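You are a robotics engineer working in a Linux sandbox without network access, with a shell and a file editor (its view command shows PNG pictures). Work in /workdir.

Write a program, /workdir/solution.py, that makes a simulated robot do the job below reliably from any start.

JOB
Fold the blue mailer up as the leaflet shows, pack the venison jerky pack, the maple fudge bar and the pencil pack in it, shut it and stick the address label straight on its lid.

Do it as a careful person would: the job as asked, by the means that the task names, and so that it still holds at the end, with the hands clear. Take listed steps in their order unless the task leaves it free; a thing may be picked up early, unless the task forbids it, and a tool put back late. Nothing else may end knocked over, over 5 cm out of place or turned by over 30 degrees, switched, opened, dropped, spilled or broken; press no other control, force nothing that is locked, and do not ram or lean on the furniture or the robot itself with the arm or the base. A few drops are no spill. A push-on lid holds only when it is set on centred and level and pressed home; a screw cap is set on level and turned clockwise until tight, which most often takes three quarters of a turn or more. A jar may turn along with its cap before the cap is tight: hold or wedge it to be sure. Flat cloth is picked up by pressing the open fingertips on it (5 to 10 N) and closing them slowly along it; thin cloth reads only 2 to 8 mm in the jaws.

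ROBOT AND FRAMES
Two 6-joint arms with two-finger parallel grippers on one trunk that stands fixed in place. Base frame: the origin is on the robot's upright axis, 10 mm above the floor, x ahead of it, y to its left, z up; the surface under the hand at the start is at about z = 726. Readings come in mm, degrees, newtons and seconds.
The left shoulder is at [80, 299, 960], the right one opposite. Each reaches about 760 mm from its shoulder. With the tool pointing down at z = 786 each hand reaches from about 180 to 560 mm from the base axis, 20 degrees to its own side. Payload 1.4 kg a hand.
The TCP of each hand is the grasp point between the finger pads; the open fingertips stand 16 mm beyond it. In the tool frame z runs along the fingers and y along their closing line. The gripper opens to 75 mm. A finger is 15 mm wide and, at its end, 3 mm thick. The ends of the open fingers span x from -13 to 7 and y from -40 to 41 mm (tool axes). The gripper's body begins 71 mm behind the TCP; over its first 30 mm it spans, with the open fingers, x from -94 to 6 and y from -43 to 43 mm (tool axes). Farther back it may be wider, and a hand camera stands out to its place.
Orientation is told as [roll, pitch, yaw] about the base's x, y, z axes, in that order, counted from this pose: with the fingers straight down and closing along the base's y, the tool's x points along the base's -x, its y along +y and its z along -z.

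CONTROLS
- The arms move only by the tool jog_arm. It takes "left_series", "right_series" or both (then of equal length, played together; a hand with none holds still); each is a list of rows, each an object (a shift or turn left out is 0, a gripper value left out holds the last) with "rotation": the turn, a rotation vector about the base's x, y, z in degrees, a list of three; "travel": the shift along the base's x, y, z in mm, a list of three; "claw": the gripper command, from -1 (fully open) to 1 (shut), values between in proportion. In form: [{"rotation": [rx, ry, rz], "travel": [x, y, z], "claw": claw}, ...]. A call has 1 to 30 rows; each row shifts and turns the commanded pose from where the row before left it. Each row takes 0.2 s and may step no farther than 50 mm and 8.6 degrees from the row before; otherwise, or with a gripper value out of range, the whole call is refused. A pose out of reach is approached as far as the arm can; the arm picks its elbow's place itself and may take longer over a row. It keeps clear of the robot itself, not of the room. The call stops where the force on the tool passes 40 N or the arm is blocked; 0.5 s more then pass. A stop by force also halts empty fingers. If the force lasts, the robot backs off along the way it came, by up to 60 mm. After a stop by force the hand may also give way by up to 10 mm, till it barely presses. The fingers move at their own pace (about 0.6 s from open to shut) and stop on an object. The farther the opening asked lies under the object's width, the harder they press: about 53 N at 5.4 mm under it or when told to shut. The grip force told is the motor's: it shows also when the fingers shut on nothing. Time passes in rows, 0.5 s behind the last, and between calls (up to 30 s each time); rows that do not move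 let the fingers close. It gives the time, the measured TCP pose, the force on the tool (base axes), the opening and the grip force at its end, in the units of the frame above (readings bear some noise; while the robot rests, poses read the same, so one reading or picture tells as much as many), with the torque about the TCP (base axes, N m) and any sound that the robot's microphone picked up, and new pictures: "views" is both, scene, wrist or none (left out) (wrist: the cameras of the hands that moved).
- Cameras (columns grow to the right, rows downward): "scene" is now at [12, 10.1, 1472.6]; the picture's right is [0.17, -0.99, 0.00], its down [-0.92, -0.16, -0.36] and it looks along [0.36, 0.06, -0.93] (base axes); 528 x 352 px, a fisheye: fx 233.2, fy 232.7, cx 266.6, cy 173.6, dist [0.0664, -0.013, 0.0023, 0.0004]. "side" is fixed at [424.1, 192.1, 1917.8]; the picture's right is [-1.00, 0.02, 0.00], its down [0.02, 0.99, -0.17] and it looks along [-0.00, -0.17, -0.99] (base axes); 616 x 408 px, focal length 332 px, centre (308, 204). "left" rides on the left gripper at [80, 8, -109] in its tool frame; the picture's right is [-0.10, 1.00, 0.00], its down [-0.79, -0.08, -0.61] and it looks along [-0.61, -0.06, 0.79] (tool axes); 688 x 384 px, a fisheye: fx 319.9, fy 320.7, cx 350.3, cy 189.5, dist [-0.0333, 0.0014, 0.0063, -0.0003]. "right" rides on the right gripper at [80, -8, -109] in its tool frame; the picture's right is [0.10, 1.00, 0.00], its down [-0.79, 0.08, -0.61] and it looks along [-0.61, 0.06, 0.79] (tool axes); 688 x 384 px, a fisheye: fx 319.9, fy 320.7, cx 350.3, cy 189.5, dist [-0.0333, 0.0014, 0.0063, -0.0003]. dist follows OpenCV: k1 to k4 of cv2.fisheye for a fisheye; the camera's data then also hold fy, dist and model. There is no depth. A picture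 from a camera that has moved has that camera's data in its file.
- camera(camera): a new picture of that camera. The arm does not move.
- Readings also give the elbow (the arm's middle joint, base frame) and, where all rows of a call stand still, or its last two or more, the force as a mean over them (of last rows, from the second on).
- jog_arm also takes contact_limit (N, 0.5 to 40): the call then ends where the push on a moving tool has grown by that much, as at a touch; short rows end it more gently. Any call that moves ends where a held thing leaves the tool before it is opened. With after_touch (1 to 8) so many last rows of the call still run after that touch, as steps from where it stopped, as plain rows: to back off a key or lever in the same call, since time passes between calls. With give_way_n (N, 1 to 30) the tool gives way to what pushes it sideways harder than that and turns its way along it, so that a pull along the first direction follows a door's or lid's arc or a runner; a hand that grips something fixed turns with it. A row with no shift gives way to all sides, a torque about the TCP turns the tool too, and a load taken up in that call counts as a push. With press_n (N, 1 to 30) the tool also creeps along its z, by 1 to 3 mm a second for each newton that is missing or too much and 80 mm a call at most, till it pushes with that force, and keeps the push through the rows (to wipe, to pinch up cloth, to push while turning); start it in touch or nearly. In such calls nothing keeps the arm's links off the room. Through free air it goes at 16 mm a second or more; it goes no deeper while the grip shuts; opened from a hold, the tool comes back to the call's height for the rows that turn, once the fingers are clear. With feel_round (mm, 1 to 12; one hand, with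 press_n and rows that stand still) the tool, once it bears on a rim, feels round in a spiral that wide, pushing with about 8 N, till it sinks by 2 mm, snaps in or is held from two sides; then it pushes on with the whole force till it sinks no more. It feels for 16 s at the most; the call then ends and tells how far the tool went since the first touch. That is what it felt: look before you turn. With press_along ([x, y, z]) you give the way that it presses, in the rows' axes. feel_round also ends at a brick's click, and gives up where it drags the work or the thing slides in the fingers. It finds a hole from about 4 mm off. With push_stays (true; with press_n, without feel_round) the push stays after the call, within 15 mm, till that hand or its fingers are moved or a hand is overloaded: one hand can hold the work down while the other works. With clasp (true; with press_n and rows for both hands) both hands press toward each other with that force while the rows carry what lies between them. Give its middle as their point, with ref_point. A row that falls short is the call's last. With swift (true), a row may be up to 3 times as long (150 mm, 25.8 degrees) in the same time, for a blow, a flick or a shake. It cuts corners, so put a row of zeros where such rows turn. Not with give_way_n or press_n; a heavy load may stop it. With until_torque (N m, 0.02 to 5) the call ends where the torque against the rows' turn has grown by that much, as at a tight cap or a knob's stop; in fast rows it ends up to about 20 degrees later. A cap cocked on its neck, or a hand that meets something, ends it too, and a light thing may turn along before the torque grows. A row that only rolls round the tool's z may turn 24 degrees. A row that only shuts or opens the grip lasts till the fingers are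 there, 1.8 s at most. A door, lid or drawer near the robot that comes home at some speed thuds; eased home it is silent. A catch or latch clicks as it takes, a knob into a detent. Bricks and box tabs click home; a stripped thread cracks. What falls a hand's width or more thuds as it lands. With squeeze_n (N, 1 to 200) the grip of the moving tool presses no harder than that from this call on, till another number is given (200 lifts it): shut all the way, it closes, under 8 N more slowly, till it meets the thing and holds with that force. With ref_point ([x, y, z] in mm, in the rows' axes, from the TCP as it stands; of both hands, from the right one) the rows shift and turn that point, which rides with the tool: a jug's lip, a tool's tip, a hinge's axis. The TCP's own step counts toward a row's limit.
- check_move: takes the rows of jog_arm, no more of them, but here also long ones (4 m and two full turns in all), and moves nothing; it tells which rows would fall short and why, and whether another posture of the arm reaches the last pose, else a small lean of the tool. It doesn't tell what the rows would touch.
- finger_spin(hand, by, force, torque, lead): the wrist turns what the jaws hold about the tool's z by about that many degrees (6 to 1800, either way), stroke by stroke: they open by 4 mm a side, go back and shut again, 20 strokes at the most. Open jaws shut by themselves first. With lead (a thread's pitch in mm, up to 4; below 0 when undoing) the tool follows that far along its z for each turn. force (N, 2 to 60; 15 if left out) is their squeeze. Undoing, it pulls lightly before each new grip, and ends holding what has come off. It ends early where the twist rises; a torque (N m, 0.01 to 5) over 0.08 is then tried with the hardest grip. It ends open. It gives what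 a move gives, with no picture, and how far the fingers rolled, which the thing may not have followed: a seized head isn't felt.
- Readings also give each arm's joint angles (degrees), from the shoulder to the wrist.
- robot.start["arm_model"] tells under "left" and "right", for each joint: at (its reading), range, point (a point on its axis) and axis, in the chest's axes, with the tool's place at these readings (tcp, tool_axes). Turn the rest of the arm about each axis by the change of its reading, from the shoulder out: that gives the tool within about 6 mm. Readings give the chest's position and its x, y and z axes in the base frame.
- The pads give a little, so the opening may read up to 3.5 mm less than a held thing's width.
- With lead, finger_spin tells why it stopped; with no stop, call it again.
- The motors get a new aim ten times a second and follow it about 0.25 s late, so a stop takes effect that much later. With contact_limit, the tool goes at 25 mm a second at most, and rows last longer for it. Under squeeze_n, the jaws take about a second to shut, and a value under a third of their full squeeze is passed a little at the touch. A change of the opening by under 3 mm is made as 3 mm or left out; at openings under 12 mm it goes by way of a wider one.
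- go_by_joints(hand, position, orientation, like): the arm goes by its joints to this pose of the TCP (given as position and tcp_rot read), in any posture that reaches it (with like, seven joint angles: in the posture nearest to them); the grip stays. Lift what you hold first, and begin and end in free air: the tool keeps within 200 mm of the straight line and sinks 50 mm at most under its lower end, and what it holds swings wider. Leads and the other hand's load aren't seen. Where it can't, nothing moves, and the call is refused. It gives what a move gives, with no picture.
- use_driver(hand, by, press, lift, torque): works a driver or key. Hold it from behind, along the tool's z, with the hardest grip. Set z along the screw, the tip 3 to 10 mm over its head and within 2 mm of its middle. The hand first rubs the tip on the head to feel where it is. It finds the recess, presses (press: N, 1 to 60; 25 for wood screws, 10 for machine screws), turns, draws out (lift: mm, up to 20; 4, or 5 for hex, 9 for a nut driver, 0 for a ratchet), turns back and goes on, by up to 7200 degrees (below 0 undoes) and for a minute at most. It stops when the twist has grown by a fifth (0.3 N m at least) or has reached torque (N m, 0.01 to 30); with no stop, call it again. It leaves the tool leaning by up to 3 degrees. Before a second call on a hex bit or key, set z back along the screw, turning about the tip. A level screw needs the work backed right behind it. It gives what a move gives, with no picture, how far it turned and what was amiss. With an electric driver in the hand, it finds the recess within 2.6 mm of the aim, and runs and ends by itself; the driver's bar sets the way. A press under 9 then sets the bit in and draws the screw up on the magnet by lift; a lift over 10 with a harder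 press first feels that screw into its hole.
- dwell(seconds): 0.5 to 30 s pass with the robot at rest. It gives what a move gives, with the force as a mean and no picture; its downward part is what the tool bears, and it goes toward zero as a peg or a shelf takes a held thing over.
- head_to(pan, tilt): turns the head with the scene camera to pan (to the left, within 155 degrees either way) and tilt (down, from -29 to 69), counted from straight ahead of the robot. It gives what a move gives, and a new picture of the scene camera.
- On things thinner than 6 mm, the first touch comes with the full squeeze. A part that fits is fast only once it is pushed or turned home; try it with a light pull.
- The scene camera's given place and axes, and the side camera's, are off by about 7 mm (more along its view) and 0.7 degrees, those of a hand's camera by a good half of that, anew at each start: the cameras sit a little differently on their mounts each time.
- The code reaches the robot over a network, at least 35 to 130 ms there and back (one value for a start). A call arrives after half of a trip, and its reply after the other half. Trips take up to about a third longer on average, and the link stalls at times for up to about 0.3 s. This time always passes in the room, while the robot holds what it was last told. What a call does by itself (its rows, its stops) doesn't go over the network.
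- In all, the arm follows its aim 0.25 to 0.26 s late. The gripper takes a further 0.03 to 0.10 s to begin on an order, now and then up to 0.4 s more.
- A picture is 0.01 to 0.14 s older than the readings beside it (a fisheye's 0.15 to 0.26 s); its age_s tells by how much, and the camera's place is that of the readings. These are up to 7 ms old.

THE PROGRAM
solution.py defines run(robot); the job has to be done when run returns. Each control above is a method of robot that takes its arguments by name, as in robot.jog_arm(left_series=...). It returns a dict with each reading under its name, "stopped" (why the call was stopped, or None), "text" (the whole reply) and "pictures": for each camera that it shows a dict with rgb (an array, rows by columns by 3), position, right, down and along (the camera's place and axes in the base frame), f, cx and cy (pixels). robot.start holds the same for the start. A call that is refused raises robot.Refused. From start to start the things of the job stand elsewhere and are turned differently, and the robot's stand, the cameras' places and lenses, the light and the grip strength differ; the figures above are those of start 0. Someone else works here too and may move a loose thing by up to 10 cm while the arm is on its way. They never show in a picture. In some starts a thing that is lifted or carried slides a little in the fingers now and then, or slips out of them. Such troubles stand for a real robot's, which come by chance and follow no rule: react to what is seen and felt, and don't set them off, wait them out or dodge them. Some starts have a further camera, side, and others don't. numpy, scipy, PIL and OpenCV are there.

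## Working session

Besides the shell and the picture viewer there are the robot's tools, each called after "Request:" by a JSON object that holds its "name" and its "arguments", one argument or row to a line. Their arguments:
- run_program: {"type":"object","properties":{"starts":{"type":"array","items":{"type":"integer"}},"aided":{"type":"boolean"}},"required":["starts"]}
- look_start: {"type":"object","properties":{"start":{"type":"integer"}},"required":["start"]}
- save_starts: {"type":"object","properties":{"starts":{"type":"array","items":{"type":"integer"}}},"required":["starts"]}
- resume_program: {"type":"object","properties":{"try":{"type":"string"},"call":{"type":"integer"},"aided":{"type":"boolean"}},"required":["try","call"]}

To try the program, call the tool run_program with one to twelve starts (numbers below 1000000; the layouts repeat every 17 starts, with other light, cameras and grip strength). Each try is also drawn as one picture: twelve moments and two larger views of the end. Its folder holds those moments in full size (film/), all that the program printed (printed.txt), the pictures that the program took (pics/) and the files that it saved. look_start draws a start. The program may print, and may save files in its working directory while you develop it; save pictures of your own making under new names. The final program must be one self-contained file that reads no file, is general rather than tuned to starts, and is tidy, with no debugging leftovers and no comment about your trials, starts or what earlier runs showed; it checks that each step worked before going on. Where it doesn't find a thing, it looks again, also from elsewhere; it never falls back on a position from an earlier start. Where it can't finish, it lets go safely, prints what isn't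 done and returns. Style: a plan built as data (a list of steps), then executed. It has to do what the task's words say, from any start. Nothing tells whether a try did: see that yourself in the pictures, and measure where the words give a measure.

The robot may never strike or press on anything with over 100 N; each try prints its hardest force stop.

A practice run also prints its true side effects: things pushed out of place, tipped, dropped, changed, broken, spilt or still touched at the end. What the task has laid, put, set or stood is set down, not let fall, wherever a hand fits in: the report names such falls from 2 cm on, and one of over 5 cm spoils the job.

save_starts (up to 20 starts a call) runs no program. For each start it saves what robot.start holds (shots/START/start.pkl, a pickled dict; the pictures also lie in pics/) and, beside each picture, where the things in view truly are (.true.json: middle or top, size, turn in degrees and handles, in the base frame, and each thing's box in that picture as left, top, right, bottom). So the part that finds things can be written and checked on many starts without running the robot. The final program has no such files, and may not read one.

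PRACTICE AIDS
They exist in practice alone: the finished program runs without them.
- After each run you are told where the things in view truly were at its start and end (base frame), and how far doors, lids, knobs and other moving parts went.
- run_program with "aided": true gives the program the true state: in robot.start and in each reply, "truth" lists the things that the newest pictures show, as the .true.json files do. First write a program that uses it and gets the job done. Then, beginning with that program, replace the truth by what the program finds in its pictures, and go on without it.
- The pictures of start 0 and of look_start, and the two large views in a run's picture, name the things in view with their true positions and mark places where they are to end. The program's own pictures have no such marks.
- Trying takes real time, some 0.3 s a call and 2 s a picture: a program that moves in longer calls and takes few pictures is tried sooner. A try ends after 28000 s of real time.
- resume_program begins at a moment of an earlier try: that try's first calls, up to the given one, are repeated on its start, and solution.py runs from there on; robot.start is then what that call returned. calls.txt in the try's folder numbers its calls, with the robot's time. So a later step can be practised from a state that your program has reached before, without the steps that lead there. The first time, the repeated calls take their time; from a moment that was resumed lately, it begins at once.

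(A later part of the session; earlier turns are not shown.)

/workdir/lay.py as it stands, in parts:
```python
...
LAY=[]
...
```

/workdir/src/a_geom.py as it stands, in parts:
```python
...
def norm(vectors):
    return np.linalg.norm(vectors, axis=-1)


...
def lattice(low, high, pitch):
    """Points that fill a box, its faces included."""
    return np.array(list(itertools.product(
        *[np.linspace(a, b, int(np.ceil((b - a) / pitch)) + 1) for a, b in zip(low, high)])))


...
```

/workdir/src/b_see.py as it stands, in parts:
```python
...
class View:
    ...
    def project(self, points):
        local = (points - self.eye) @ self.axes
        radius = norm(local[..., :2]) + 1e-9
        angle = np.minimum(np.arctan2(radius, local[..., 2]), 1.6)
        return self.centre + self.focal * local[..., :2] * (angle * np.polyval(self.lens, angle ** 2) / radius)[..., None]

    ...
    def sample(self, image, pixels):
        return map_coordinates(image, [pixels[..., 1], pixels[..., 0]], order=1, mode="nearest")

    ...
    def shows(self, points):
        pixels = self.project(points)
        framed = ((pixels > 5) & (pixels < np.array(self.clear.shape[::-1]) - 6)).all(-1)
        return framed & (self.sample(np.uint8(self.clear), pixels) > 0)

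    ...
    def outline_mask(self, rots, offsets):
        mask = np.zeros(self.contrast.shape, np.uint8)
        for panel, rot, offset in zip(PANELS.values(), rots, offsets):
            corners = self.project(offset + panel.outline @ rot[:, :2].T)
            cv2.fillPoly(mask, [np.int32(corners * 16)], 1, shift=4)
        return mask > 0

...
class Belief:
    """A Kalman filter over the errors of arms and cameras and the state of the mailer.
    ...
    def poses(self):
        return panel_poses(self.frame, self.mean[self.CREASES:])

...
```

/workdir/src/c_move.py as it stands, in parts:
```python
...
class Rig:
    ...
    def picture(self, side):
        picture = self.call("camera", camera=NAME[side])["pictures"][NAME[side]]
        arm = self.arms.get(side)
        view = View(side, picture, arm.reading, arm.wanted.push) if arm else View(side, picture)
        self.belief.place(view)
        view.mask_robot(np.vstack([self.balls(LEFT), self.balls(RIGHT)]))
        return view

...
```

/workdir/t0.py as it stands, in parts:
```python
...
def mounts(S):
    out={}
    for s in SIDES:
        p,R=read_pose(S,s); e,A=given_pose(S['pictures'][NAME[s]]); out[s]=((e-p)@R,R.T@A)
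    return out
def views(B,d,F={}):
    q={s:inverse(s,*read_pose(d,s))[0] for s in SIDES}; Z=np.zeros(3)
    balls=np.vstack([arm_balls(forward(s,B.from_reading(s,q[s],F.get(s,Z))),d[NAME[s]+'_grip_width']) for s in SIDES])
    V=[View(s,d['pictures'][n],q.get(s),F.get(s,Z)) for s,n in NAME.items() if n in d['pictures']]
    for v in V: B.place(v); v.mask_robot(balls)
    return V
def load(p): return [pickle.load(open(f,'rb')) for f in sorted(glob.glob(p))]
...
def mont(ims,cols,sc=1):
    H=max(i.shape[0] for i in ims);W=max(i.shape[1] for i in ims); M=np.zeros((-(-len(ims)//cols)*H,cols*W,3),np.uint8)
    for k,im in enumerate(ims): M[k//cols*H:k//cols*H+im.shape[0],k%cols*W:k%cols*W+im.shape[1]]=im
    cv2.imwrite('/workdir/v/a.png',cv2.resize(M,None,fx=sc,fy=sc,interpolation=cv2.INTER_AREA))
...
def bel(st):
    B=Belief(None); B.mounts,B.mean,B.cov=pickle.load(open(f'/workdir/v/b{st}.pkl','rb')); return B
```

```bash
cd /workdir && for r in 044 045 046 047 ; do echo "=== $r"; d=$(ls -d runs/${r}*|head -1); sed -n '/^def main/,$p' $d/solution.py; done; echo; echo === e6; cat exp/e6.py; echo === e7; cat exp/e7.py; ls runs | tail -40
```

```text
=== 044
def main(d):
    d.frame(); d.ex('riw rwt row liw lwt low lfe rfe',fw=90,bw=90,lfe=90,rfe=90,lbe=90,rbe=90)
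    Q=RX(30)@O()
    d.go(M(L([-95,-4,120],Q,30,TIP),R([262,-4,70],RY(30)@Q,0,TIP)),L([-95,-4,35]),L(None,None,0,n=4),tag='grip',views='wrist')
    d.go(L([-103,-4,37],RY(-14)@Q),R([255,-4,50]),R([215,-4,50],v=15),tag='lift',views='wrist')
    d.go(M(R([220,-4,48]),L([-95,-4,35],Q),n=12),L(None,None,None,None,DN(15)),tag='under',views='wrist')
    d.frame(); roll(d,1)
    d.go(M(R(None,None,30,None,Z0),L(None,None,30,None,Z0),n=3),M(R([95,-4,120]),L([-95,-4,120])),M(R([200,-4,140],O()),L([-200,-4,140],O())),tag='rel',views='both')
=== 045
def main(d):
    B=dict(fw=90,bw=90,lfe=90,rfe=90,lbe=90,rbe=90,low=90,row=90,lwt=90,rwt=90,liw=90,riw=90)
    d.frame(); d.ex('llw rlw',**B)
    d.go(M(R([190,30,170]),L([-190,30,170])),W2(0,0,75,115,op=30),W2(0,0,v=12),W2(0,0,op=0,n=4),tag='grip',views='both')
    d.go(*[W2(a,0) for a in range(4,93,4)],W2(92,0,n=5),tag='wings',views='both')
    for l0 in (0,15,30):
        d.ex('llw rlw',l=l0+2); d.c=d.c+d.M@[0,25,0]
        d.go(*[W2(92,l0+l,dv=(l-15)*25/15) for l in range(3,16,3)],tag='lid',views='both')
=== 046
def main(d):
    B=dict(fw=90,bw=90,lfe=90,rfe=90,lbe=90,rbe=90,low=90,row=90,lwt=90,rwt=90,liw=90,riw=90,llw=90,rlw=90,l=45)
    d.ex('llw rlw',**B); U=10
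    LP=arc([U,59,74.5],[0,-1,0])
    d.go(M(WG(1,92,45,op=12),n=3),WG(1,92,45,50,100),R([125,-40,115]),R([190,-20,170],RX(30)@O(20)),R([150,-20,215],RX(15)@O(90),75),R(LP(45,152,-14),RX(12)@O(90),75,[0,37.5,16]),R(LP(45,152,-1.3),v=8),tag='top',views='both')
    d.go(M(WG(-1,92,45,op=12),n=3),WG(-1,92,45,50,100),L([-125,-40,115]),L([-200,-40,130],RY(-30)@O(-90)),tag='leave',views='both')
    d.frame(); d.ex('l tf',l=90)
    d.go(*[R(LP(a,152,-1.3)) for a in range(40,0,-5)],CP(0.5,0),tag='flat',views='both')
    d.frame()
    d.go(*[CP(anvil(p),p,F=18) for p in range(0,41,5)],R(n=3),tag='b40',views='both')
    d.go(*[CP(anvil(p),p,F=10) for p in (45,50,55,60,63,66,68,70)],R(n=3),tag='b70',views='both')
    d.go(*[CP(a,71,F=0) for a in range(16,38,3)],R(n=3),tag='up',views='both')
    d.go(CP(37,75),CP(37,79),R(n=3),tag='in',views='both')
    d.go(*[CP(a,116-a) for a in range(34,21,-3)],R(n=3),tag='down',views='both')
=== 047
def main(d):
    B=dict(fw=90,bw=90,lfe=90,rfe=90,lbe=90,rbe=90,low=90,row=90,lwt=90,rwt=90,liw=90,riw=90,llw=90,rlw=90,l=45)
    d.ex('llw rlw',**B); U=10
    LP=arc([U,59,74.5],[0,-1,0])
    d.go(M(WG(1,92,45,op=12),n=3),WG(1,92,45,50,100),R([125,-40,115]),R([190,-20,170],RX(30)@O(20)),R([150,-20,215],RX(15)@O(90),75),R(LP(45,152,-14),RX(12)@O(90),75,[0,37.5,16]),R(LP(45,152,-1.3),v=8),tag='top',views='both')
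    d.go(M(WG(-1,92,45,op=12),n=3),WG(-1,92,45,50,100),L([-125,-40,115]),L([-200,-40,130],RY(-30)@O(-90)),tag='leave',views='both')
    d.frame(); d.ex('l tf',l=90)
    d.go(*[R(LP(a,152,-1.3)) for a in range(40,0,-5)],CP(0.5,0),tag='flat',views='both')
    d.frame(); d.ex('l tf lwt low liw llw lbe')
    d.go(L([-150,35,130],RY(-20)@O(),0),L([-95,35,90]),L([-95,35,75],v=6),L(None,None,None,None,DN(25)),tag='pin',views='both')
    d.frame()
    d.go(*[CP(anvil(p),p,F=12) for p in range(0,41,5)],R(n=3),tag='b40',views='both')
    d.go(*[CP(anvil(p),p,F=8) for p in (45,50,55,60,63,66,68,70)],R(n=3),tag='b70',views='both')
    d.go(*[CP(a,71,F=0) for a in range(16,38,3)],R(n=3),tag='up',views='both')
    d.go(CP(37,75),CP(37,79),R(n=3),tag='in',views='both')
    d.go(*[CP(a,116-a) for a in range(34,21,-3)],R(n=3),tag='down',views='both')

=== e6
def H(s,*a,**k): return R(*a,**k) if s>0 else L(*a,**k)
def hold(d,s,u=35,v=25,F=30):
    d.go(H(s,[s*u,v,120],O(0,s*10,0),0,TIP),H(s,[s*u,v,10]),H(s,[s*u,v,3],v=4),H(s,None,None,None,None,DN(F)),tag='hold')
def away(d,s,v=0):
    p=d.at(HS[s>0])
    d.go(H(s,None,None,None,None,Z0),H(s,[p[0],p[1],130]),H(s,[s*220,v,130],O(),None,TIP),tag='away',views='wrist')
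def front1(d):
    U=55
    d.go(M(R([U,-60,150],O(90,1.5,-90),75,[0,-37.5,16]),L([-85,45,80],O(0,25,180),0)),R([U,-61,10]),R([U,-61,3],v=4),R(None,None,None,None,DN(20)),R(),tag='down')
    d.go(R([U,-59,3],None,0,n=3),R(n=4),squeeze_n=10,tag='close',views='wrist')
    d.go(R(None,O(90,33,90)),R(n=20),tag='r33',views='wrist')
    d.go(R(None,None,75,n=3),R(None,O(90,10,90),None,None,Z0),R([U,-65,60]),tag='rel',views='wrist',squeeze_n=200)
    d.frame()
def front2(d):
    U=55; P=arc([U,-59,1.5],[0,-1,0])
    d.go(R([U,-137,60],RY(25)@O(90,8,-90),75,[0,37.5,16])); hold(d,-1)
    d.go(R([U,-137,40],RY(25)@O(90,8,-90),75,[0,37.5,16]),R([U,-137,5],v=12),R([U,-123,5],v=6),*[R(P(a,65+(a-20)/14,1)-[0,0,13],RY(25)@O(90,8-(a-20)*8/70,-90)) for a in range(20,91,10)],tag='a90',views='wrist')
    d.go(*[R(P(a,59,1.5)) for a in range(100,151,10)],R(n=24),tag='150',views='wrist')
    d.go(*[R(P(a,59,1.5)) for a in range(140,79,-20)],R([U,-75,110]),tag='rel',views='wrist')
    d.frame()
def fear(d,s):
    P=arc([s*95,-59,45],[s,0,0],[0,1,0])
    d.go(H(s,P(0,35)+[0,-16,65],O(-s*78),75,TIP),H(s,P(0,35)+[0,-16,0],v=20),tag='ear',views='wrist')
    d.go(H(s,P(12,35),None,0,n=5),H(s,n=4),squeeze_n=12,tag='grip')
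    d.go(*[H(s,P(a,35),O(s*(a-90))) for a in range(18,145,6)],tag='144',views='wrist')
    d.dwell(5)
    d.go(*[H(s,P(a,35),O(s*(a-90))) for a in range(138,85,-6)],H(s,None,None,20,n=2),H(s,P(90,35)+[0,0,65]),tag='rel',views='wrist')
    d.frame()

def pinch(d,s,u,V,W=75,A=35,tilt=0):
    h=HS[s>0]; lean=3.0; Q=lambda l:RY(s*l)@RX(tilt)@O()
    d.go(H(s,[s*u,V,120],Q(lean),W,[6*(tilt>0),s*W/2,16]),H(s,[s*u,V,10]),H(s,[s*u,V,2.5],v=4),H(s,None,None,None,None,DN(22)),H(s,n=2),tag='down',squeeze_n=200)
    for i in range(0 if d.until else 6):
        Rm=d.read(h)[1]; F=np.array(d.r[h+'_ft_force'])@Rm; T=np.array(d.r[h+'_ft_torque'])@Rm
        share=s*1000*T[0]/F[2]/(W/2); log('   lean %.1f share %.2f'%(lean,share))
        if 0.3<share<0.8: break
        lean+=np.clip(share-0.55,-1,1)*0.9
        d.go(H(s,None,Q(lean)),H(s,n=2),tag='lvl')
    d.go(H(s,[s*(u-2),V,2.5],None,W-18,n=1),H(s,n=3),squeeze_n=9,tag='close',views='wrist')
    d.go(H(s,None,Q(-A)),H(s,n=18),tag='pinch',views='wrist')
    d.go(H(s,None,None,75,n=3),H(s,None,Q(-10),None,None,Z0),H(s,[s*(u+4),V,40]),tag='rel',views='wrist',squeeze_n=200)
    d.frame()
def bear(d,s):
    V=85; P=arc([s*95,V,1.5],[s,0,0])
    pinch(d,s,86,V,70,tilt=8)
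    if not d.until and d.T['blue mailer %s back ear'%HS[s>0]]['now']<8 and 'dry' not in d.r: raise Stop
    d.go(H(s,[s*156,V,40],O(0,s*10,0),60,[0,-s*30,16])); hold(d,-s,50,80,20)
    d.go(H(s,[s*156,V,4],v=12),H(s,[s*143,V,4],v=6),*[H(s,P(a,50+(a-20)/18,1)-[0,0,11]) for a in range(20,91,10)],tag='a90',views='wrist')
    d.go(*[H(s,P(a,43,0)) for a in range(100,151,10)],H(s,n=24),tag='150',views='wrist')
    d.go(*[H(s,P(a,43,1.5)) for a in range(140,79,-20)],H(s,[s*110,V,110]),tag='rel',views='wrist')
    away(d,-s); d.frame()
def crank(d,s,a0,a1,l0,rel):
    P=arc([s*95,59,1.5],[0,1,0]); r=46; b=40
    d.go(H(s,P(a0+b,r)+[0,-10,55],O(0,l0,90),30,TIP),H(s,P(a0+b,r),v=15),H(s,None,None,0,n=3),tag='grip',views='wrist',squeeze_n=200)
    d.go(*[H(s,P(a+b,r),O(0,l0-(a-a0),90)) for a in np.linspace(a0,a1,14)[1:]],H(s,n=15),tag='crank',views='wrist')
    if rel:
        d.go(*[H(s,P(a+b,r),O(0,l0-(a-a0),90)) for a in np.linspace(a1,a1*.55,6)[1:]],H(s,None,None,30,n=2),H(s,P(a1*.55+b,r)+[0,-20,50]),tag='rel',views='wrist')
        d.frame()


def roll(d,s):
    V=-4; Q=lambda l:RY(s*l)@RX(30)@O()
    def X(u,z,*a,**k): return H(s,[s*u,V,z],*a,**k)
    C=arc([s*98,V,1.5],[s,0,0]); T=arc([s*98,V,74.5],[0,0,1],[-s,0,0])
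    def G(pi,po):
        pi=np.array(pi,float);po=np.array(po,float); e=po-pi; w=min(np.hypot(*e),75); e/=np.hypot(*e); m=pi+e*w/2
        return X(m[0],m[1],Q(np.degrees(np.arctan2(-e[1],e[0]))),w)
    def GT(a,r=52): p=T(a,r); p=np.array([s*p[0],p[2]]); return G(p,p+[65,-37.5])
    d.go(*[H(s,C(a,130)) for a in (10,20,30,40,50)[1+s:]],v=10,tag='a50',views='wrist')
    d.go(*[H(s,C(a,128),Q(30)) for a in (60,70,80,90,97)],v=15,tag='a90',views='wrist')
    d.go(H(s,T(30,52)),H(s,n=8),v=3,tag='t30',views='wrist')
    d.go(M(GT(30),n=4),H(s,n=2),GT(45),H(s,n=8),v=3,tag='t45',views='wrist')
    d.go(GT(60),GT(75),G((44,72),(104,42)),v=5,tag='t90',views='wrist')
    d.go(G((47,50),(99,34)),G((58,28),(99,24)),G((68,15),(100,15)),H(s,n=2),v=6,tag='e',views='wrist')
    d.go(X(90,16,Q(2),18),H(s),X(95,16,Q(4),0),H(s,n=4),v=10,tag='f',views='wrist')
    d.go(X(94,16,Q(0),14),H(s,n=2),X(94,10,v=3),H(s,None,None,None,None,DN(18)),H(s,n=8),tag='press',views='wrist')

def WG(s,a,l,w=48,h=66,dv=0,op=None,tilt=29):
    r=np.radians(a); p=np.array([s*(87+w*np.cos(r)),-w*np.sin(r),h])
    return H(s,RX(l)@p+[0,59+dv,74.5],RX(l)@RZ(s*(90-a))@RX(tilt)@O(),op,TIP)
def W2(*a,n=1,v=30,**k): return M(WG(1,*a,**k),WG(-1,*a,**k),n=n,v=v)
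def CP(dl,ph,s=37.5,U=10,F=None,op=None):
    a,b=np.radians([dl,ph]); K=np.array([59-114.5*np.cos(a),74.5+114.5*np.sin(a)])
    pr=K+s*np.array([np.cos(a),-np.sin(a)])+1.3*np.array([np.sin(a),np.cos(a)])
    pf=K-s*np.array([np.cos(b),np.sin(b)])+1.3*np.array([-np.sin(b),np.cos(b)])
    m=(pr+pf)/2; e=pr-pf; l=np.degrees(np.arctan2(e[1],e[0]))
    return R([U,*m],RX(l)@O(90),min(75,np.hypot(*e)) if op is None else op,TIP,None if F is None else RX(l)@np.array(DN(F)))
def anvil(ph):
    b=np.radians(ph); a=np.radians(np.arange(0,18.4,.1))
    return np.degrees(a[np.argmin(abs((114.5*np.sin(a)+.5)*np.cos(b)-(119.3-114.5*np.cos(a))*np.sin(b)-1.3))])
def main(d):
    B=dict(fw=90,bw=90,lfe=90,rfe=90,lbe=90,rbe=90,low=90,row=90,lwt=90,rwt=90,liw=90,riw=90,llw=90,rlw=90,l=45)
    d.ex('llw rlw',**B); U=10
    LP=arc([U,59,74.5],[0,-1,0])
    d.go(M(WG(1,92,45,op=12),n=3),WG(1,92,45,50,100),R([125,-40,115]),R([190,-20,170],RX(30)@O(20)),R([150,-20,215],RX(15)@O(90),75),R(LP(45,152,-14),RX(12)@O(90),75,[0,37.5,16]),R(LP(45,152,-1.3),v=8),tag='top',views='both')
    d.go(M(WG(-1,92,45,op=12),n=3),WG(-1,92,45,50,100),L([-125,-40,115]),L([-200,-40,130],RY(-30)@O(-90)),tag='leave',views='both')
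    d.frame(); d.ex('l tf',l=90)
    d.go(*[R(LP(a,152,-1.3)) for a in range(40,0,-5)],CP(0.5,0),tag='flat',views='both')
    d.frame(); d.ex('l tf lwt low liw llw lbe')
    d.go(L([-150,35,130],RY(-20)@O(),0),L([-95,35,90]),L([-95,35,75],v=6),L(None,None,None,None,DN(25)),tag='pin',views='both')
    d.frame()
    U=-10
    def T(v,z,l,F=None,**k): return R([U,v,z],RX(l)@RY(30)@O(90),0,TIP,None if F is None else [0,F,0],**k)
    A=arc([U,-55.5,80],[0,-1,0],[0,0,-1])
    d.go(M(R([10,-60,100]),L(None,None,None,None,DN(25))),T(-104,95,15),*[M(T(*A(a,48,4)[1:],15+a/4),v=8) for a in range(0,41,10)],R(n=15),tag='b50',views='both')
    d.go(T(*A(15,50)[1:],20),T(-132,66,20),T(-130,38,20),T(-112,38,22),v=15,tag='round',views='both')
    d.go(T(-107,42,22,3),T(-102,52,22,5),T(-95,66,20,5),v=5,tag='up',views='both')
    d.go(T(-85,78,20),T(-68,80,20,4),v=5,tag='in1',views='both')
    d.go(T(-48,80,20),R(n=5),v=5,tag='in2',views='both')
    d.go(T(-45,62,20),T(-45,62,20,1),v=5,tag='dn1',views='both')
    P=arc([-72,59,74.5],[0,-1,0]); d.ex('',l=44,tf=112)
    d.go(L(None,None,None,None,Z0),L([-115,30,110]),L([-115,20,160],RY(-28)@O()),L(P(56,70,-3)),tag='over',views='both')
    d.ex('l tf')
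    d.go(*[L(P(a,70,-3)) for a in (50,45,40,35,30,26)],v=5,tag='lid',views='both')
    d.go(M(T(-52,84,20,0),L(P(20,70,-3)),v=5),T(-75,100,20),T(-75,130,20),R([160,-60,150]),tag='out',views='both')
    d.go(*[L(P(a,70,-3)) for a in (15,10,5,0)],L(None,None,None,None,DN(15)),L(n=5),v=5,tag='home',views='both')
    d.go(L(None,None,None,None,Z0),L([-90,-10,130]),L([-200,-40,130],RY(-30)@O(-90)),tag='end',views='both')
=== e7
def main(d):
    d.c=np.array([381,-385,726.]); d.M=RZ(-88); d.ex(' '.join(['base','fw','bw','l','tf']+[a+b for a in 'lr' for b in ('fe','be','lw','ow','wt','iw')]))
    l=30; Q=RX(l)@RY(35)@O(-90); n=RX(l)@[0,-1,0]
    def T(v,z,w,**k): return R(np.array([0,v,z])+n*w/2,Q,w,[-8,0,16],**k)
    d.go(R([-100,-10,170],O(0),40),R([0,-10,170],O(-90)),T(-45,130,40),T(-45,81,40),tag='pre',views='both')
    d.go(T(-21,79,40),T(-21,77,20),R(n=2),v=6,tag='in',views='wrist')
    d.go(T(-21,76,12,n=2),T(-21,75.5,0,n=2),R(n=4),tag='grip',views='wrist')
    d.go(T(-21,90,0),v=3,tag='l15',views='wrist')
    d.go(T(-15,110,0),v=3,tag='l35',views='wrist')
    d.go(T(-5,135,0),v=4,tag='l60',views='wrist')
    d.go(T(-5,175,0),v=6,tag='l100',views='both')
    d.c=np.array([462,-19,726.]); d.M=RZ(-82); U=15
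    d.ex('',fw=90,bw=90,lfe=90,rfe=90,lbe=90,rbe=90,low=90,row=90,lwt=90,rwt=90,liw=90,riw=90,llw=90,rlw=90,l=91,tf=90)
    def T(v,z,l,w=0,**k): return R([U,v,z],RX(l)@RY(35)@O(-90),w,[-8,0,16],**k)
    d.go(T(-37,170,45),M(T(-28,125,60),L([-90,10,130],RY(-30)@O(-90),0)),tag='above',views='both')
    d.go(T(-30,106,60),v=4,tag='z90',views='both')
    d.go(T(-33,94,60),v=3,tag='z80',views='both')
    d.go(L([U,32,100]),L([U,32,78],v=5),L(None,None,None,None,DN(8)),L(n=5),tag='press',views='both')
    d.go(T(-33,97,60,10,n=3),R(n=2),tag='open',views='both')
    d.go(T(-70,105,60,10),v=4,tag='back',views='both')
    d.go(M(T(-85,120,60,10),L(None,None,None,None,Z0)),L([-60,10,130]),tag='off',views='both')
021_start11
022_start11
023_start11
024_start11
025_start11
026_start11
027_start11
028_start11
029_start11
030_start11
031_start11
032_start11
033_start11
034_start11
035_start11
036_start11
037_start11
038_start11
039_start11
040_start11
041_start11
042_start11
043_start11
044_start11
045_start11
046_start11
047_start11
048_start11
049_start11
050_start11
051_start11
052_start11
053_start11
054_start11
055_start0
055_start12
055_start2
055_start3
055_start6
055_start9
```

```bash
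cd /workdir && cat exp/c1.py; cat t0.py; cat t5.py; cat fake.py; cat lay.py | head -30; cat res.sh
```

```text
import pickle
def run(robot):
    rig=Rig(robot); B=rig.belief; n=[0]
    def shot(side,tag):
        r=robot.camera(camera=NAME[side]); n[0]+=1
        pickle.dump(dict(last[0],pictures=r['pictures'],truth=r['truth'],keys=list(r),sent={s:a.sent for s,a in rig.arms.items()},prev=prev.copy(),cam=dict(r,pictures=0,truth=0)),open('s%03d_%s.pkl'%(n[0],tag),'wb')); return r
    last=[None]; call=rig.call; prev={}
    def c(*a,**k):
        r=call(*a,**k); last[0]=r; return r
    rig.call=c
    play=rig.play
    def p(rows,**k):
        rows=list(rows); s=list(rows[0])[0]; prev[s]=np.array([rig.arms[s].wanted.joints]+[r[s].joints for r in rows]); return play(rows,**k)
    rig.play=p
    F=Frame([0,0,0],-90)
    park=lambda s:Aim(s,[s*530,240,940],hold_rot(-s*50),0,TIP)
    rig.travel(park(-1),park(1),frame=F)
    robot.head_to(pan=0,tilt=66); r=shot(HEAD,'survey')
    t=[t for t in r['truth'] if t['name']=='blue mailer'][0]
    B.mean[B.POSE:B.POSE+4]=[*t['centre'],t['yaw']]
    for t2 in r['truth']:
        if t2['name']=='address label': rig.obstacles['f']=np.array(t2['centre'])+lattice([-90,-90,-70],[120,90,5],25)
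    G=Frame(t['centre'],-90); rg=np.random.default_rng(int(t['centre'][0]))
    for s in SIDES:
        cl=rig.clearance_test(s,0); A=[]
        while len(A)<32:
            a=Aim(s,[s*rg.uniform(-40,260),rg.uniform(-140,150),rg.uniform(70,220)],hold_rot(s*rg.uniform(-95,100),rg.uniform(-35,45),s*rg.uniform(-20,45)),0,TIP)
            R=G.axes@a.rot; tcp=G.to_base(a.at)-R@TIP; q,m=B.joints_for(s,tcp,R,NO_PUSH)
            e=tcp+R@B.mounts[s][0]; d=(R@B.mounts[s][1])[:,2]
            if m>10 and cl(q)>35 and d@unit(B.frame.to_base([0,40,0])-e)>0.8: A.append((a,q))
        O=[A.pop()]
        while A: O.append(A.pop(np.argmin([abs(q-O[-1][1]).max() for a,q in A])))
        for a,q in O+O[2:30:7]:
            try: rig.travel(a,frame=G,room=35); shot(s,'cal')
            except Trouble as e: print(s,q.round(),e,[l for l in last[0]['text'].split('\n') if 'reach' in l][:1])
        rig.travel(park(s),frame=F)
import pickle,glob,time,sys
exec(open('/workdir/src/a_geom.py').read()+open('/workdir/src/b_see.py').read())
np.set_printoptions(precision=2,suppress=True,linewidth=200)
def mounts(S):
    out={}
    for s in SIDES:
        p,R=read_pose(S,s); e,A=given_pose(S['pictures'][NAME[s]]); out[s]=((e-p)@R,R.T@A)
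    return out
def views(B,d,F={}):
    q={s:inverse(s,*read_pose(d,s))[0] for s in SIDES}; Z=np.zeros(3)
    balls=np.vstack([arm_balls(forward(s,B.from_reading(s,q[s],F.get(s,Z))),d[NAME[s]+'_grip_width']) for s in SIDES])
    V=[View(s,d['pictures'][n],q.get(s),F.get(s,Z)) for s,n in NAME.items() if n in d['pictures']]
    for v in V: B.place(v); v.mask_robot(balls)
    return V
def load(p): return [pickle.load(open(f,'rb')) for f in sorted(glob.glob(p))]
def draw(B,v,sc=1):
    im=cv2.resize(np.ascontiguousarray(v.picture['rgb'][:,:,::-1]),None,fx=sc,fy=sc,interpolation=cv2.INTER_CUBIC)
    i,P,g,f=v.match_edges(*B.poses(),3)
    for q,x in zip(v.project(P),f): cv2.circle(im,tuple(np.int32(((q+.5)*sc-.5)*16)),16,(0,0,255) if np.isnan(x) else (0,255,0) if abs(x)<1.2 else (0,255,255),-1,cv2.LINE_AA,4)
    return im
def mont(ims,cols,sc=1):
    H=max(i.shape[0] for i in ims);W=max(i.shape[1] for i in ims); M=np.zeros((-(-len(ims)//cols)*H,cols*W,3),np.uint8)
    for k,im in enumerate(ims): M[k//cols*H:k//cols*H+im.shape[0],k%cols*W:k%cols*W+im.shape[1]]=im
    cv2.imwrite('/workdir/v/a.png',cv2.resize(M,None,fx=sc,fy=sc,interpolation=cv2.INTER_AREA))
TN={'front':'front wall','back':'back wall','lid':'lid','tuck':'tuck flap','front ear':'front ear','back ear':'back ear','wing':'lid wing','outer':'outer wall','ridge':'wall top','inner':'inner wall'}
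def tname(p): return 'blue mailer '+(TN[p] if isinstance(p,str) else NAME[p[1]]+' '+TN[p[0]])
def bel(st):
    B=Belief(None); B.mounts,B.mean,B.cov=pickle.load(open(f'/workdir/v/b{st}.pkl','rb')); return B
from t0 import *
from lay import LAY
ims=[]
for st in range(17):
    S=pickle.load(open(f'shots/{st}/start.pkl','rb')); B=Belief(mounts(S)); d=(load(f'runs/055_start{st}/s001*')+[S])[0]
    v=[v for v in views(B,d) if v.side==0][0]; z=LAY[st]['blue mailer']['centre'][2]
    X,Y=np.meshgrid(np.arange(900,150,-4.),np.arange(620,-660,-4.),indexing='ij'); q=np.float32(v.project(np.dstack([X,Y,X*0+z])))
    im=cv2.remap(v.picture['rgb'][:,:,::-1].copy(),q[...,0],q[...,1],cv2.INTER_LINEAR)
    for x in range(200,900,100): im[(900-x)//4,::3]=0
    im[::3,155]=0
    cv2.putText(im,str(st),(4,16),0,.6,(0,0,255),2); ims.append(im)
mont(ims,5)
import pickle,numpy as np,os,sys,time,json
from scipy.spatial.transform import Rotation as Rot
from lay import LAY
R0=np.diag([-1.,1,-1])
class Fake:
    class Refused(Exception): pass
    def __init__(s,st):
        s.start=pickle.load(open(f'/workdir/shots/{st}/start.pkl','rb')); s.r=dict(s.start,text='',stopped=None,truth=list(LAY[st].values())); s.n=0
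    def jog_arm(s,**k):
        for h in ('left','right'):
            p=np.array(s.r[h+'_position']); R=Rot.from_euler('xyz',s.r[h+'_tcp_rot'],degrees=True)
            for row in k.get(h+'_series',[]):
                assert np.linalg.norm(row['travel'])<=50 and np.linalg.norm(row['rotation'])<=8.6
                p=p+row['travel']; R=Rot.from_rotvec(row['rotation'],degrees=True)*R
                if 'claw' in row: s.r[h+'_grip_width']=37.5*(1-row['claw'])
            s.r[h+'_position']=p; s.r[h+'_tcp_rot']=R.as_euler('xyz',degrees=True)
        s.r['t']+=.6+.2*max(len(k.get(h+'_series',[])) for h in ('left','right')); s.n+=1
        return dict(s.r)
    def camera(s,**k): return dict(s.r)
    head_to=dwell=camera
if __name__=='__main__':
    os.makedirs('/tmp/dry',exist_ok=True); os.chdir('/tmp/dry'); G={}; exec(open('/workdir/solution.py').read(),G)
    for st in sys.argv[1:]:
        t=time.time(); f=Fake(int(st)); G['run'](f); print(st,'calls',f.n,'sim',f.r['t'],'cpu',time.time()-t)
import json,glob
LAY=[]
for s in range(17):
    T={}
    for f in glob.glob(f'/workdir/shots/{s}/pics/*.true.json'):
        for t in json.load(open(f))['things']: T[t['name']]=t
    LAY.append(T)
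#!/bin/bash
# res.sh RUN CALL expfile "tags to skip to"
echo "STATE=$(grep "^$2 " /workdir/runs/$1*/state.txt | tail -1 | cut -d' ' -f2-); UNTIL='$4'" > /workdir/exp/state.py
/workdir/mk.sh /workdir/exp/cal11.py /workdir/exp/state.py /workdir/exp/lib1.py $3
```

View /workdir/start0/pics/000_scene.png

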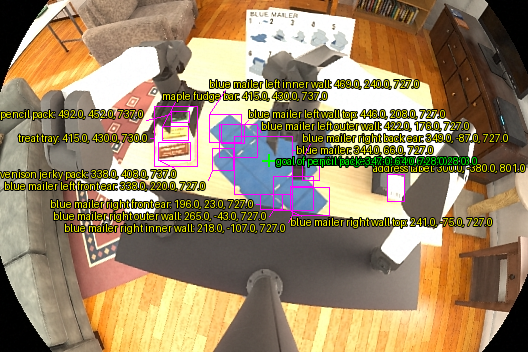

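```bash
cd /workdir && python3 t5.py && python3 -c "
from lay import LAY
for i,L in enumerate(LAY):
    print(i,' '.join('%s%s y%s'%(k.split()[0][:3]+k.split()[-1][:3],[round(x) for x in t['centre']],t.get('yaw')) for k,t in L.items() if 'centre' in t and 'now' not in t))
print(LAY[0]['address label']); print(LAY[0].keys())
"
```

```text
0 blumai[344, 66, 727] y-126.0 venpac[338, 408, 737] y-72.0 mapbar[415, 430, 737] y-74.0 penpac[492, 452, 737] y-76.0 addlab[300, -380, 801] y-94.0 tretra[415, 430, 730] y-74.0
1 blumai[377, -14, 732] y-138.0 venpac[362, 382, 743] y-142.0 mapbar[410, 317, 743] y-144.0 penpac[457, 253, 743] y-146.0 addlab[345, -442, 806] y-89.0 labfee[386, -442, 768] y-89.0 tretra[410, 317, 735] y-144.0
2 blumai[453, -109, 731] y-42.0 venpac[606, 253, 742] y99.0 mapbar[527, 243, 742] y97.0 penpac[448, 234, 742] y95.0 addlab[404, -452, 805] y-102.0 labfee[444, -460, 767] y-102.0 tretra[527, 243, 734] y97.0
3 blumai[375, 26, 737] y-102.0 venpac[339, 407, 747] y-55.0 mapbar[406, 450, 747] y-57.0 penpac[473, 494, 747] y-59.0 addlab[373, -387, 810] y-59.0
4 blumai[418, 33, 743] y-85.0 venpac[652, 446, 753] y113.0 mapbar[577, 417, 753] y111.0 penpac[502, 389, 753] y109.0 addlab[393, -334, 816] y-126.0
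5 blumai[339, -25, 742] y-73.0 venpac[483, 369, 752] y-4.0 mapbar[492, 448, 752] y-6.0 penpac[500, 528, 752] y-8.0 addlab[428, -342, 815] y-65.0
6 blumai[240, -170, 736] y-107.0 venpac[407, 231, 746] y-39.0 mapbar[460, 291, 746] y-41.0 penpac[513, 351, 746] y-43.0 addlab[293, -535, 809] y-71.0
7 blumai[384, -113, 727] y-109.0 venpac[284, 289, 737] y-82.0 mapbar[363, 296, 737] y-84.0 penpac[443, 304, 737] y-86.0 addlab[378, -419, 800] y-78.0 tretra[363, 296, 730] y-84.0
8 blumai[438, -55, 743] y-113.0 venpac[423, 403, 754] y164.0 mapbar[398, 327, 754] y162.0 penpac[373, 250, 754] y160.0 addlab[449, -411, 817] y-120.0 labfee[484, -431, 779] y-120.0 tretra[398, 327, 746] y162.0
9 blumai[424, -51, 746] y-81.0 venpac[502, 323, 757] y-91.0 mapbar[582, 319, 757] y-93.0 penpac[662, 315, 757] y-95.0 addlab[437, -420, 820] y-116.0 labfee[474, -438, 782] y-116.0 tretra[582, 319, 749] y-93.0
10 blumai[439, -34, 728] y-80.0 venpac[525, 415, 739] y120.0 mapbar[454, 378, 739] y118.0 penpac[383, 341, 739] y116.0 addlab[376, -412, 802] y-98.0 labfee[416, -418, 764] y-98.0 tretra[454, 378, 731] y118.0
11 blumai[352, -4, 727] y-89.0 venpac[437, 415, 738] y-109.0 mapbar[512, 386, 738] y-111.0 penpac[586, 357, 738] y-113.0 addlab[381, -385, 801] y-88.0
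12 blumai[262, -180, 727] y-84.0 venpac[415, 198, 738] y-14.0 mapbar[437, 275, 738] y-16.0 penpac[460, 352, 738] y-18.0 addlab[295, -488, 801] y-96.0
13 blumai[439, -124, 736] y-108.0 venpac[594, 281, 747] y102.0 mapbar[515, 267, 747] y100.0 penpac[436, 253, 747] y98.0 addlab[438, -474, 810] y-105.0
14 blumai[354, -22, 735] y-56.0 venpac[442, 288, 745] y19.0 mapbar[419, 365, 745] y17.0 penpac[396, 442, 745] y15.0 addlab[332, -450, 808] y-92.0 tretra[419, 365, 738] y17.0
15 blumai[423, -10, 743] y-82.0 venpac[531, 293, 753] y-62.0 mapbar[603, 328, 753] y-64.0 penpac[675, 363, 753] y-66.0 addlab[422, -466, 816] y-98.0
16 blumai[315, -69, 738] y-73.0 venpac[536, 314, 749] y75.0 mapbar[460, 337, 749] y73.0 penpac[383, 360, 749] y71.0 addlab[352, -402, 812] y-104.0
{'name': 'address label', 'centre': [300.0, -380.0, 801.0], 'size': [62.0, 85.0, 0.0], 'yaw': -94.0, 'tilt': 0, 'foot_top_z': [800.0, 801.0]}
dict_keys(['blue mailer', 'venison jerky pack', 'blue mailer inside', 'maple fudge bar', 'pencil pack', 'address label', 'blue mailer left front ear', 'blue mailer right outer wall', 'blue mailer right wall top', 'blue mailer right front ear', 'blue mailer left wall top', 'blue mailer left outer wall', 'blue mailer right inner wall', 'blue mailer right back ear', 'blue mailer left inner wall', 'treat tray'])
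```

View /workdir/v/a.png

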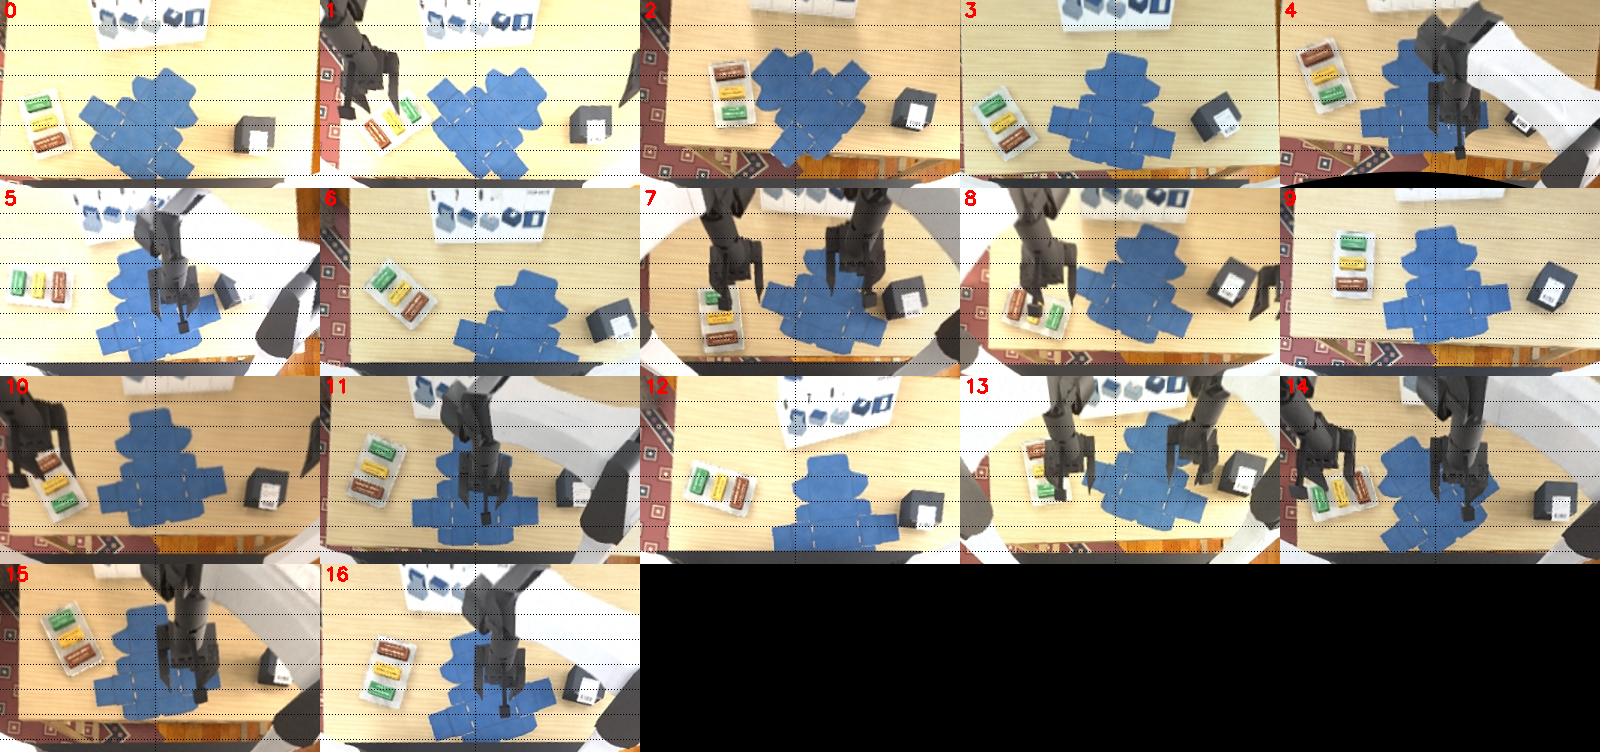

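```bash
cd /workdir && cat t6.py | head -40; cat > t7.py <<'E'
from t0 import *
for st in (0,2,3,6,9,12):
    B=bel(st); D=load(f'runs/055_start{st}/s*.pkl')
    for side in (-1,0,1):
        I=[];O=[]
        for d in D[:1]+D[1::5]:
            for v in views(B,d):
                if v.side!=side: continue
                m=np.uint8(v.outline_mask(*B.poses())); k=np.ones((9,9))
                I.append(v.blueness[(cv2.erode(m,k)>0)&v.clear]); O.append(v.blueness[(cv2.dilate(m,k)==0)&v.clear])
        print(st,side,np.percentile(np.concatenate(I),[1,5,50,95]),np.percentile(np.concatenate(O),[50,90,97,99]))
E
python3 t7.py
```

```text
from t0 import *
np.set_printoptions(precision=1,suppress=True,linewidth=200)
ims=[]
ear={(e,s):90 for e in('front ear','back ear') for s in SIDES}; W=lambda s:{(e,s):90 for e in('outer','ridge','inner')}; A={**ear,'front':90,'back':90}; wg={('wing',s):90 for s in SIDES}
for f,ang,sc in (('042*/s076',{**A,**W(-1)},['back','lid',('front ear',1),('back ear',1),('inner',-1)]),('044*/s088',{**A,**W(-1),**W(1)},['lid',('wing',1),('inner',1)]),('052*/s105',{**A,**W(-1),**W(1),**wg,'lid':60,'tuck':90},['lid','tuck']),('052*/s110',{**A,**W(-1),**W(1),**wg,'lid':80,'tuck':70},['lid','tuck'])):
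    d=load(f'runs/{f}*')[0]; T={t['name']:t for t in d['truth']}; B=bel(11)
    for p,a in ang.items(): B.expect(p,a,3)
    V=views(B,d); t=time.time(); a0=B.agreement(V); B.search(V[1],np.arange(-40,41,8)); B.loosen(10,3); f1=B.update(V,24); a1=B.agreement(V)
    for p in sc: B.scan(V,p,np.arange(-20,141,4))
    B.loosen(5,3); f2=B.update(V,8)
    print(f,'agree %.2f %.2f %.2f fit %.2f %.2f t%.1f'%(a0,a1,B.agreement(V),f1,f2,time.time()-t),B.mean[84:88],T.get('blue mailer',{}).get('centre'),T.get('blue mailer',{}).get('yaw'))
    print('   ',' '.join('%s %.0f/%s'%(''.join(w[0] for w in tname(p).split()[2:]),B.angle(p),round(T[tname(p)]['now']) if tname(p) in T else '?') for p in PARTS[1:]))
    ims+=[draw(B,V[0]),draw(B,V[2])]
mont(ims,2,.9)
0 -1 [-0.02  0.26  0.3   0.33] [-0.12 -0.    0.03  0.15]
0 0 [0.11 0.22 0.27 0.29] [-0.17 -0.02  0.    0.02]
0 1 [-0.08  0.23  0.26  0.29] [-0.16 -0.04 -0.    0.06]
2 -1 [0.06 0.28 0.31 0.34] [-0.1  -0.    0.05  0.1 ]
2 0 [0.15 0.27 0.31 0.34] [-0.2  -0.05  0.    0.06]
2 1 [0.03 0.29 0.33 0.35] [-0.1  -0.    0.05  0.11]
3 -1 [0.02 0.32 0.35 0.38] [-0.09  0.01  0.08  0.18]
3 0 [0.2  0.32 0.36 0.39] [-0.14  0.03  0.07  0.11]
3 1 [-0.03  0.28  0.32  0.35] [-0.19 -0.02  0.02  0.05]
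6 -1 [0.   0.02 0.33 0.36] [-0.11  0.01  0.06  0.11]
6 0 [0.18 0.32 0.36 0.38] [-0.14  0.02  0.07  0.11]
6 1 [0.01 0.03 0.34 0.37] [-0.05  0.04  0.07  0.13]
9 -1 [0.21 0.36 0.39 0.41] [-0.07  0.05  0.09  0.15]
9 0 [0.23 0.35 0.39 0.41] [-0.11  0.02  0.08  0.14]
9 1 [0.16 0.35 0.38 0.41] [-0.09  0.04  0.1   0.23]
12 -1 [0.05 0.19 0.38 0.4 ] [0.   0.06 0.11 0.17]
12 0 [0.17 0.3  0.34 0.36] [-0.13 -0.    0.04  0.09]
12 1 [0.1  0.32 0.35 0.38] [-0.01  0.04  0.1   0.26]
```

```bash
cd /workdir && cat > t7.py <<'E'
from t0 import *
from lay import LAY
np.set_printoptions(precision=0)
ims=[]
def hsv(c): 
    h=cv2.cvtColor(np.float32(c).reshape(1,1,3)/255,cv2.COLOR_RGB2HSV)[0,0]; return '%3.0f/%.2f/%.2f'%tuple(h)
for st in range(17):
    S=pickle.load(open(f'shots/{st}/start.pkl','rb'))
    if st in (0,2,3,6,9,12): B=bel(st); D=load(f'runs/055_start{st}/s*.pkl')[:37]
    else: B=Belief(mounts(S)); D=[S]
    L=LAY[st]; P=[np.array(L[k]['centre'])+[0,0,8] for k in ('venison jerky pack','maple fudge bar','pencil pack')]
    V=[v for d in D for v in views(B,d) if v.shows(np.array(P)).all()]
    for side in (0,-1):
        W=sorted([v for v in V if v.side==side],key=lambda v:norm(v.project(P[1])-v.centre))[:1]
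        for v in W:
            col=lambda p,r=12:[np.median(v.sample(v.rgb[...,c],v.project(p+lattice([-r,-r,0],[r,r,0],3)))) for c in range(3)]
            print(st,side,*[hsv(col(p)) for p in P],'tray',hsv(col((P[0]+P[1])/2-[0,0,14],4)),'wood',hsv(col(np.array([660,-330 if side==0 else 200,P[0][2]-18]))),sep='  ')
            if side: ims.append(v.picture['rgb'][:,:,::-1])
mont(ims[:6],3,.75)
E
python3 t7.py
```

```text
0  0   25/0.51/0.79   56/0.47/0.99  111/0.29/0.86  tray   47/0.16/0.99  wood   60/0.20/1.00
0  -1   20/0.55/0.71   50/0.49/0.98  117/0.29/0.77  tray   37/0.16/0.90  wood   22/0.14/0.32
1  0   23/0.46/0.88   58/0.51/0.99  124/0.27/0.90  tray   68/0.01/1.00  wood   60/0.15/1.00
1  -1   23/0.51/0.65   48/0.57/0.91  127/0.35/0.67  tray   49/0.12/0.81  wood   44/0.31/0.93
2  0   21/0.44/0.69   42/0.62/0.96  126/0.31/0.73  tray   40/0.21/0.79  wood   36/0.36/0.96
2  -1   20/0.33/0.57   39/0.61/0.84  126/0.32/0.52  tray   39/0.58/0.81  wood   23/0.14/0.21
3  0   24/0.44/0.61   48/0.60/0.86  137/0.36/0.69  tray   39/0.10/0.73  wood   49/0.25/0.87
3  -1   21/0.43/0.63   43/0.63/0.92  135/0.30/0.69  tray   20/0.43/0.59  wood   38/0.27/0.95
4  0   21/0.46/0.46   44/0.61/0.83  131/0.37/0.63  tray   43/0.63/0.92  wood  214/0.02/0.98
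4  -1   21/0.44/0.71   45/0.57/0.98  124/0.30/0.74  tray   45/0.49/0.98  wood   28/0.14/0.24
5  0   19/0.43/0.79   56/0.43/0.99  137/0.33/0.85  tray   19/0.33/0.81  wood  215/0.00/1.00
6  0   23/0.42/0.65   49/0.53/0.88  137/0.32/0.74  tray   56/0.06/0.76  wood   45/0.27/0.91
6  -1   19/0.42/0.56   43/0.63/0.85  121/0.26/0.64  tray   41/0.14/0.65  wood   40/0.29/0.88
7  -1   24/0.52/0.59   41/0.68/0.91  124/0.39/0.63  tray   25/0.40/0.61  wood   42/0.33/1.00
8  -1   28/0.28/0.81   51/0.30/0.96  119/0.28/0.82  tray   18/0.61/0.44  wood   28/0.00/1.00
9  0   21/0.37/0.68   48/0.53/0.93  145/0.32/0.76  tray  215/0.01/0.86  wood   43/0.24/0.88
9  -1   19/0.40/0.61   45/0.56/0.94  145/0.28/0.75  tray   33/0.01/0.82  wood   39/0.18/0.99
10  -1   25/0.44/0.76   50/0.54/0.97  130/0.36/0.77  tray   49/0.09/0.92  wood   47/0.28/1.00
11  0   22/0.45/0.58   43/0.63/0.83  135/0.34/0.63  tray   42/0.10/0.68  wood   62/0.01/0.77
12  0   21/0.46/0.74   49/0.56/0.97  133/0.31/0.79  tray   37/0.09/0.83  wood   38/0.30/0.97
12  -1   23/0.39/0.64   47/0.61/0.92  142/0.35/0.77  tray   99/0.03/0.80  wood  203/0.08/0.27
14  -1   21/0.42/0.72   53/0.51/0.98  132/0.37/0.80  tray   44/0.14/0.71  wood   50/0.28/1.00
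15  0   22/0.54/0.67   39/0.70/0.94  109/0.31/0.65  tray   32/0.27/0.72  wood   34/0.41/0.94
16  0   21/0.44/0.67   47/0.59/0.95  138/0.36/0.72  tray   45/0.08/0.91  wood  195/0.00/1.00
```

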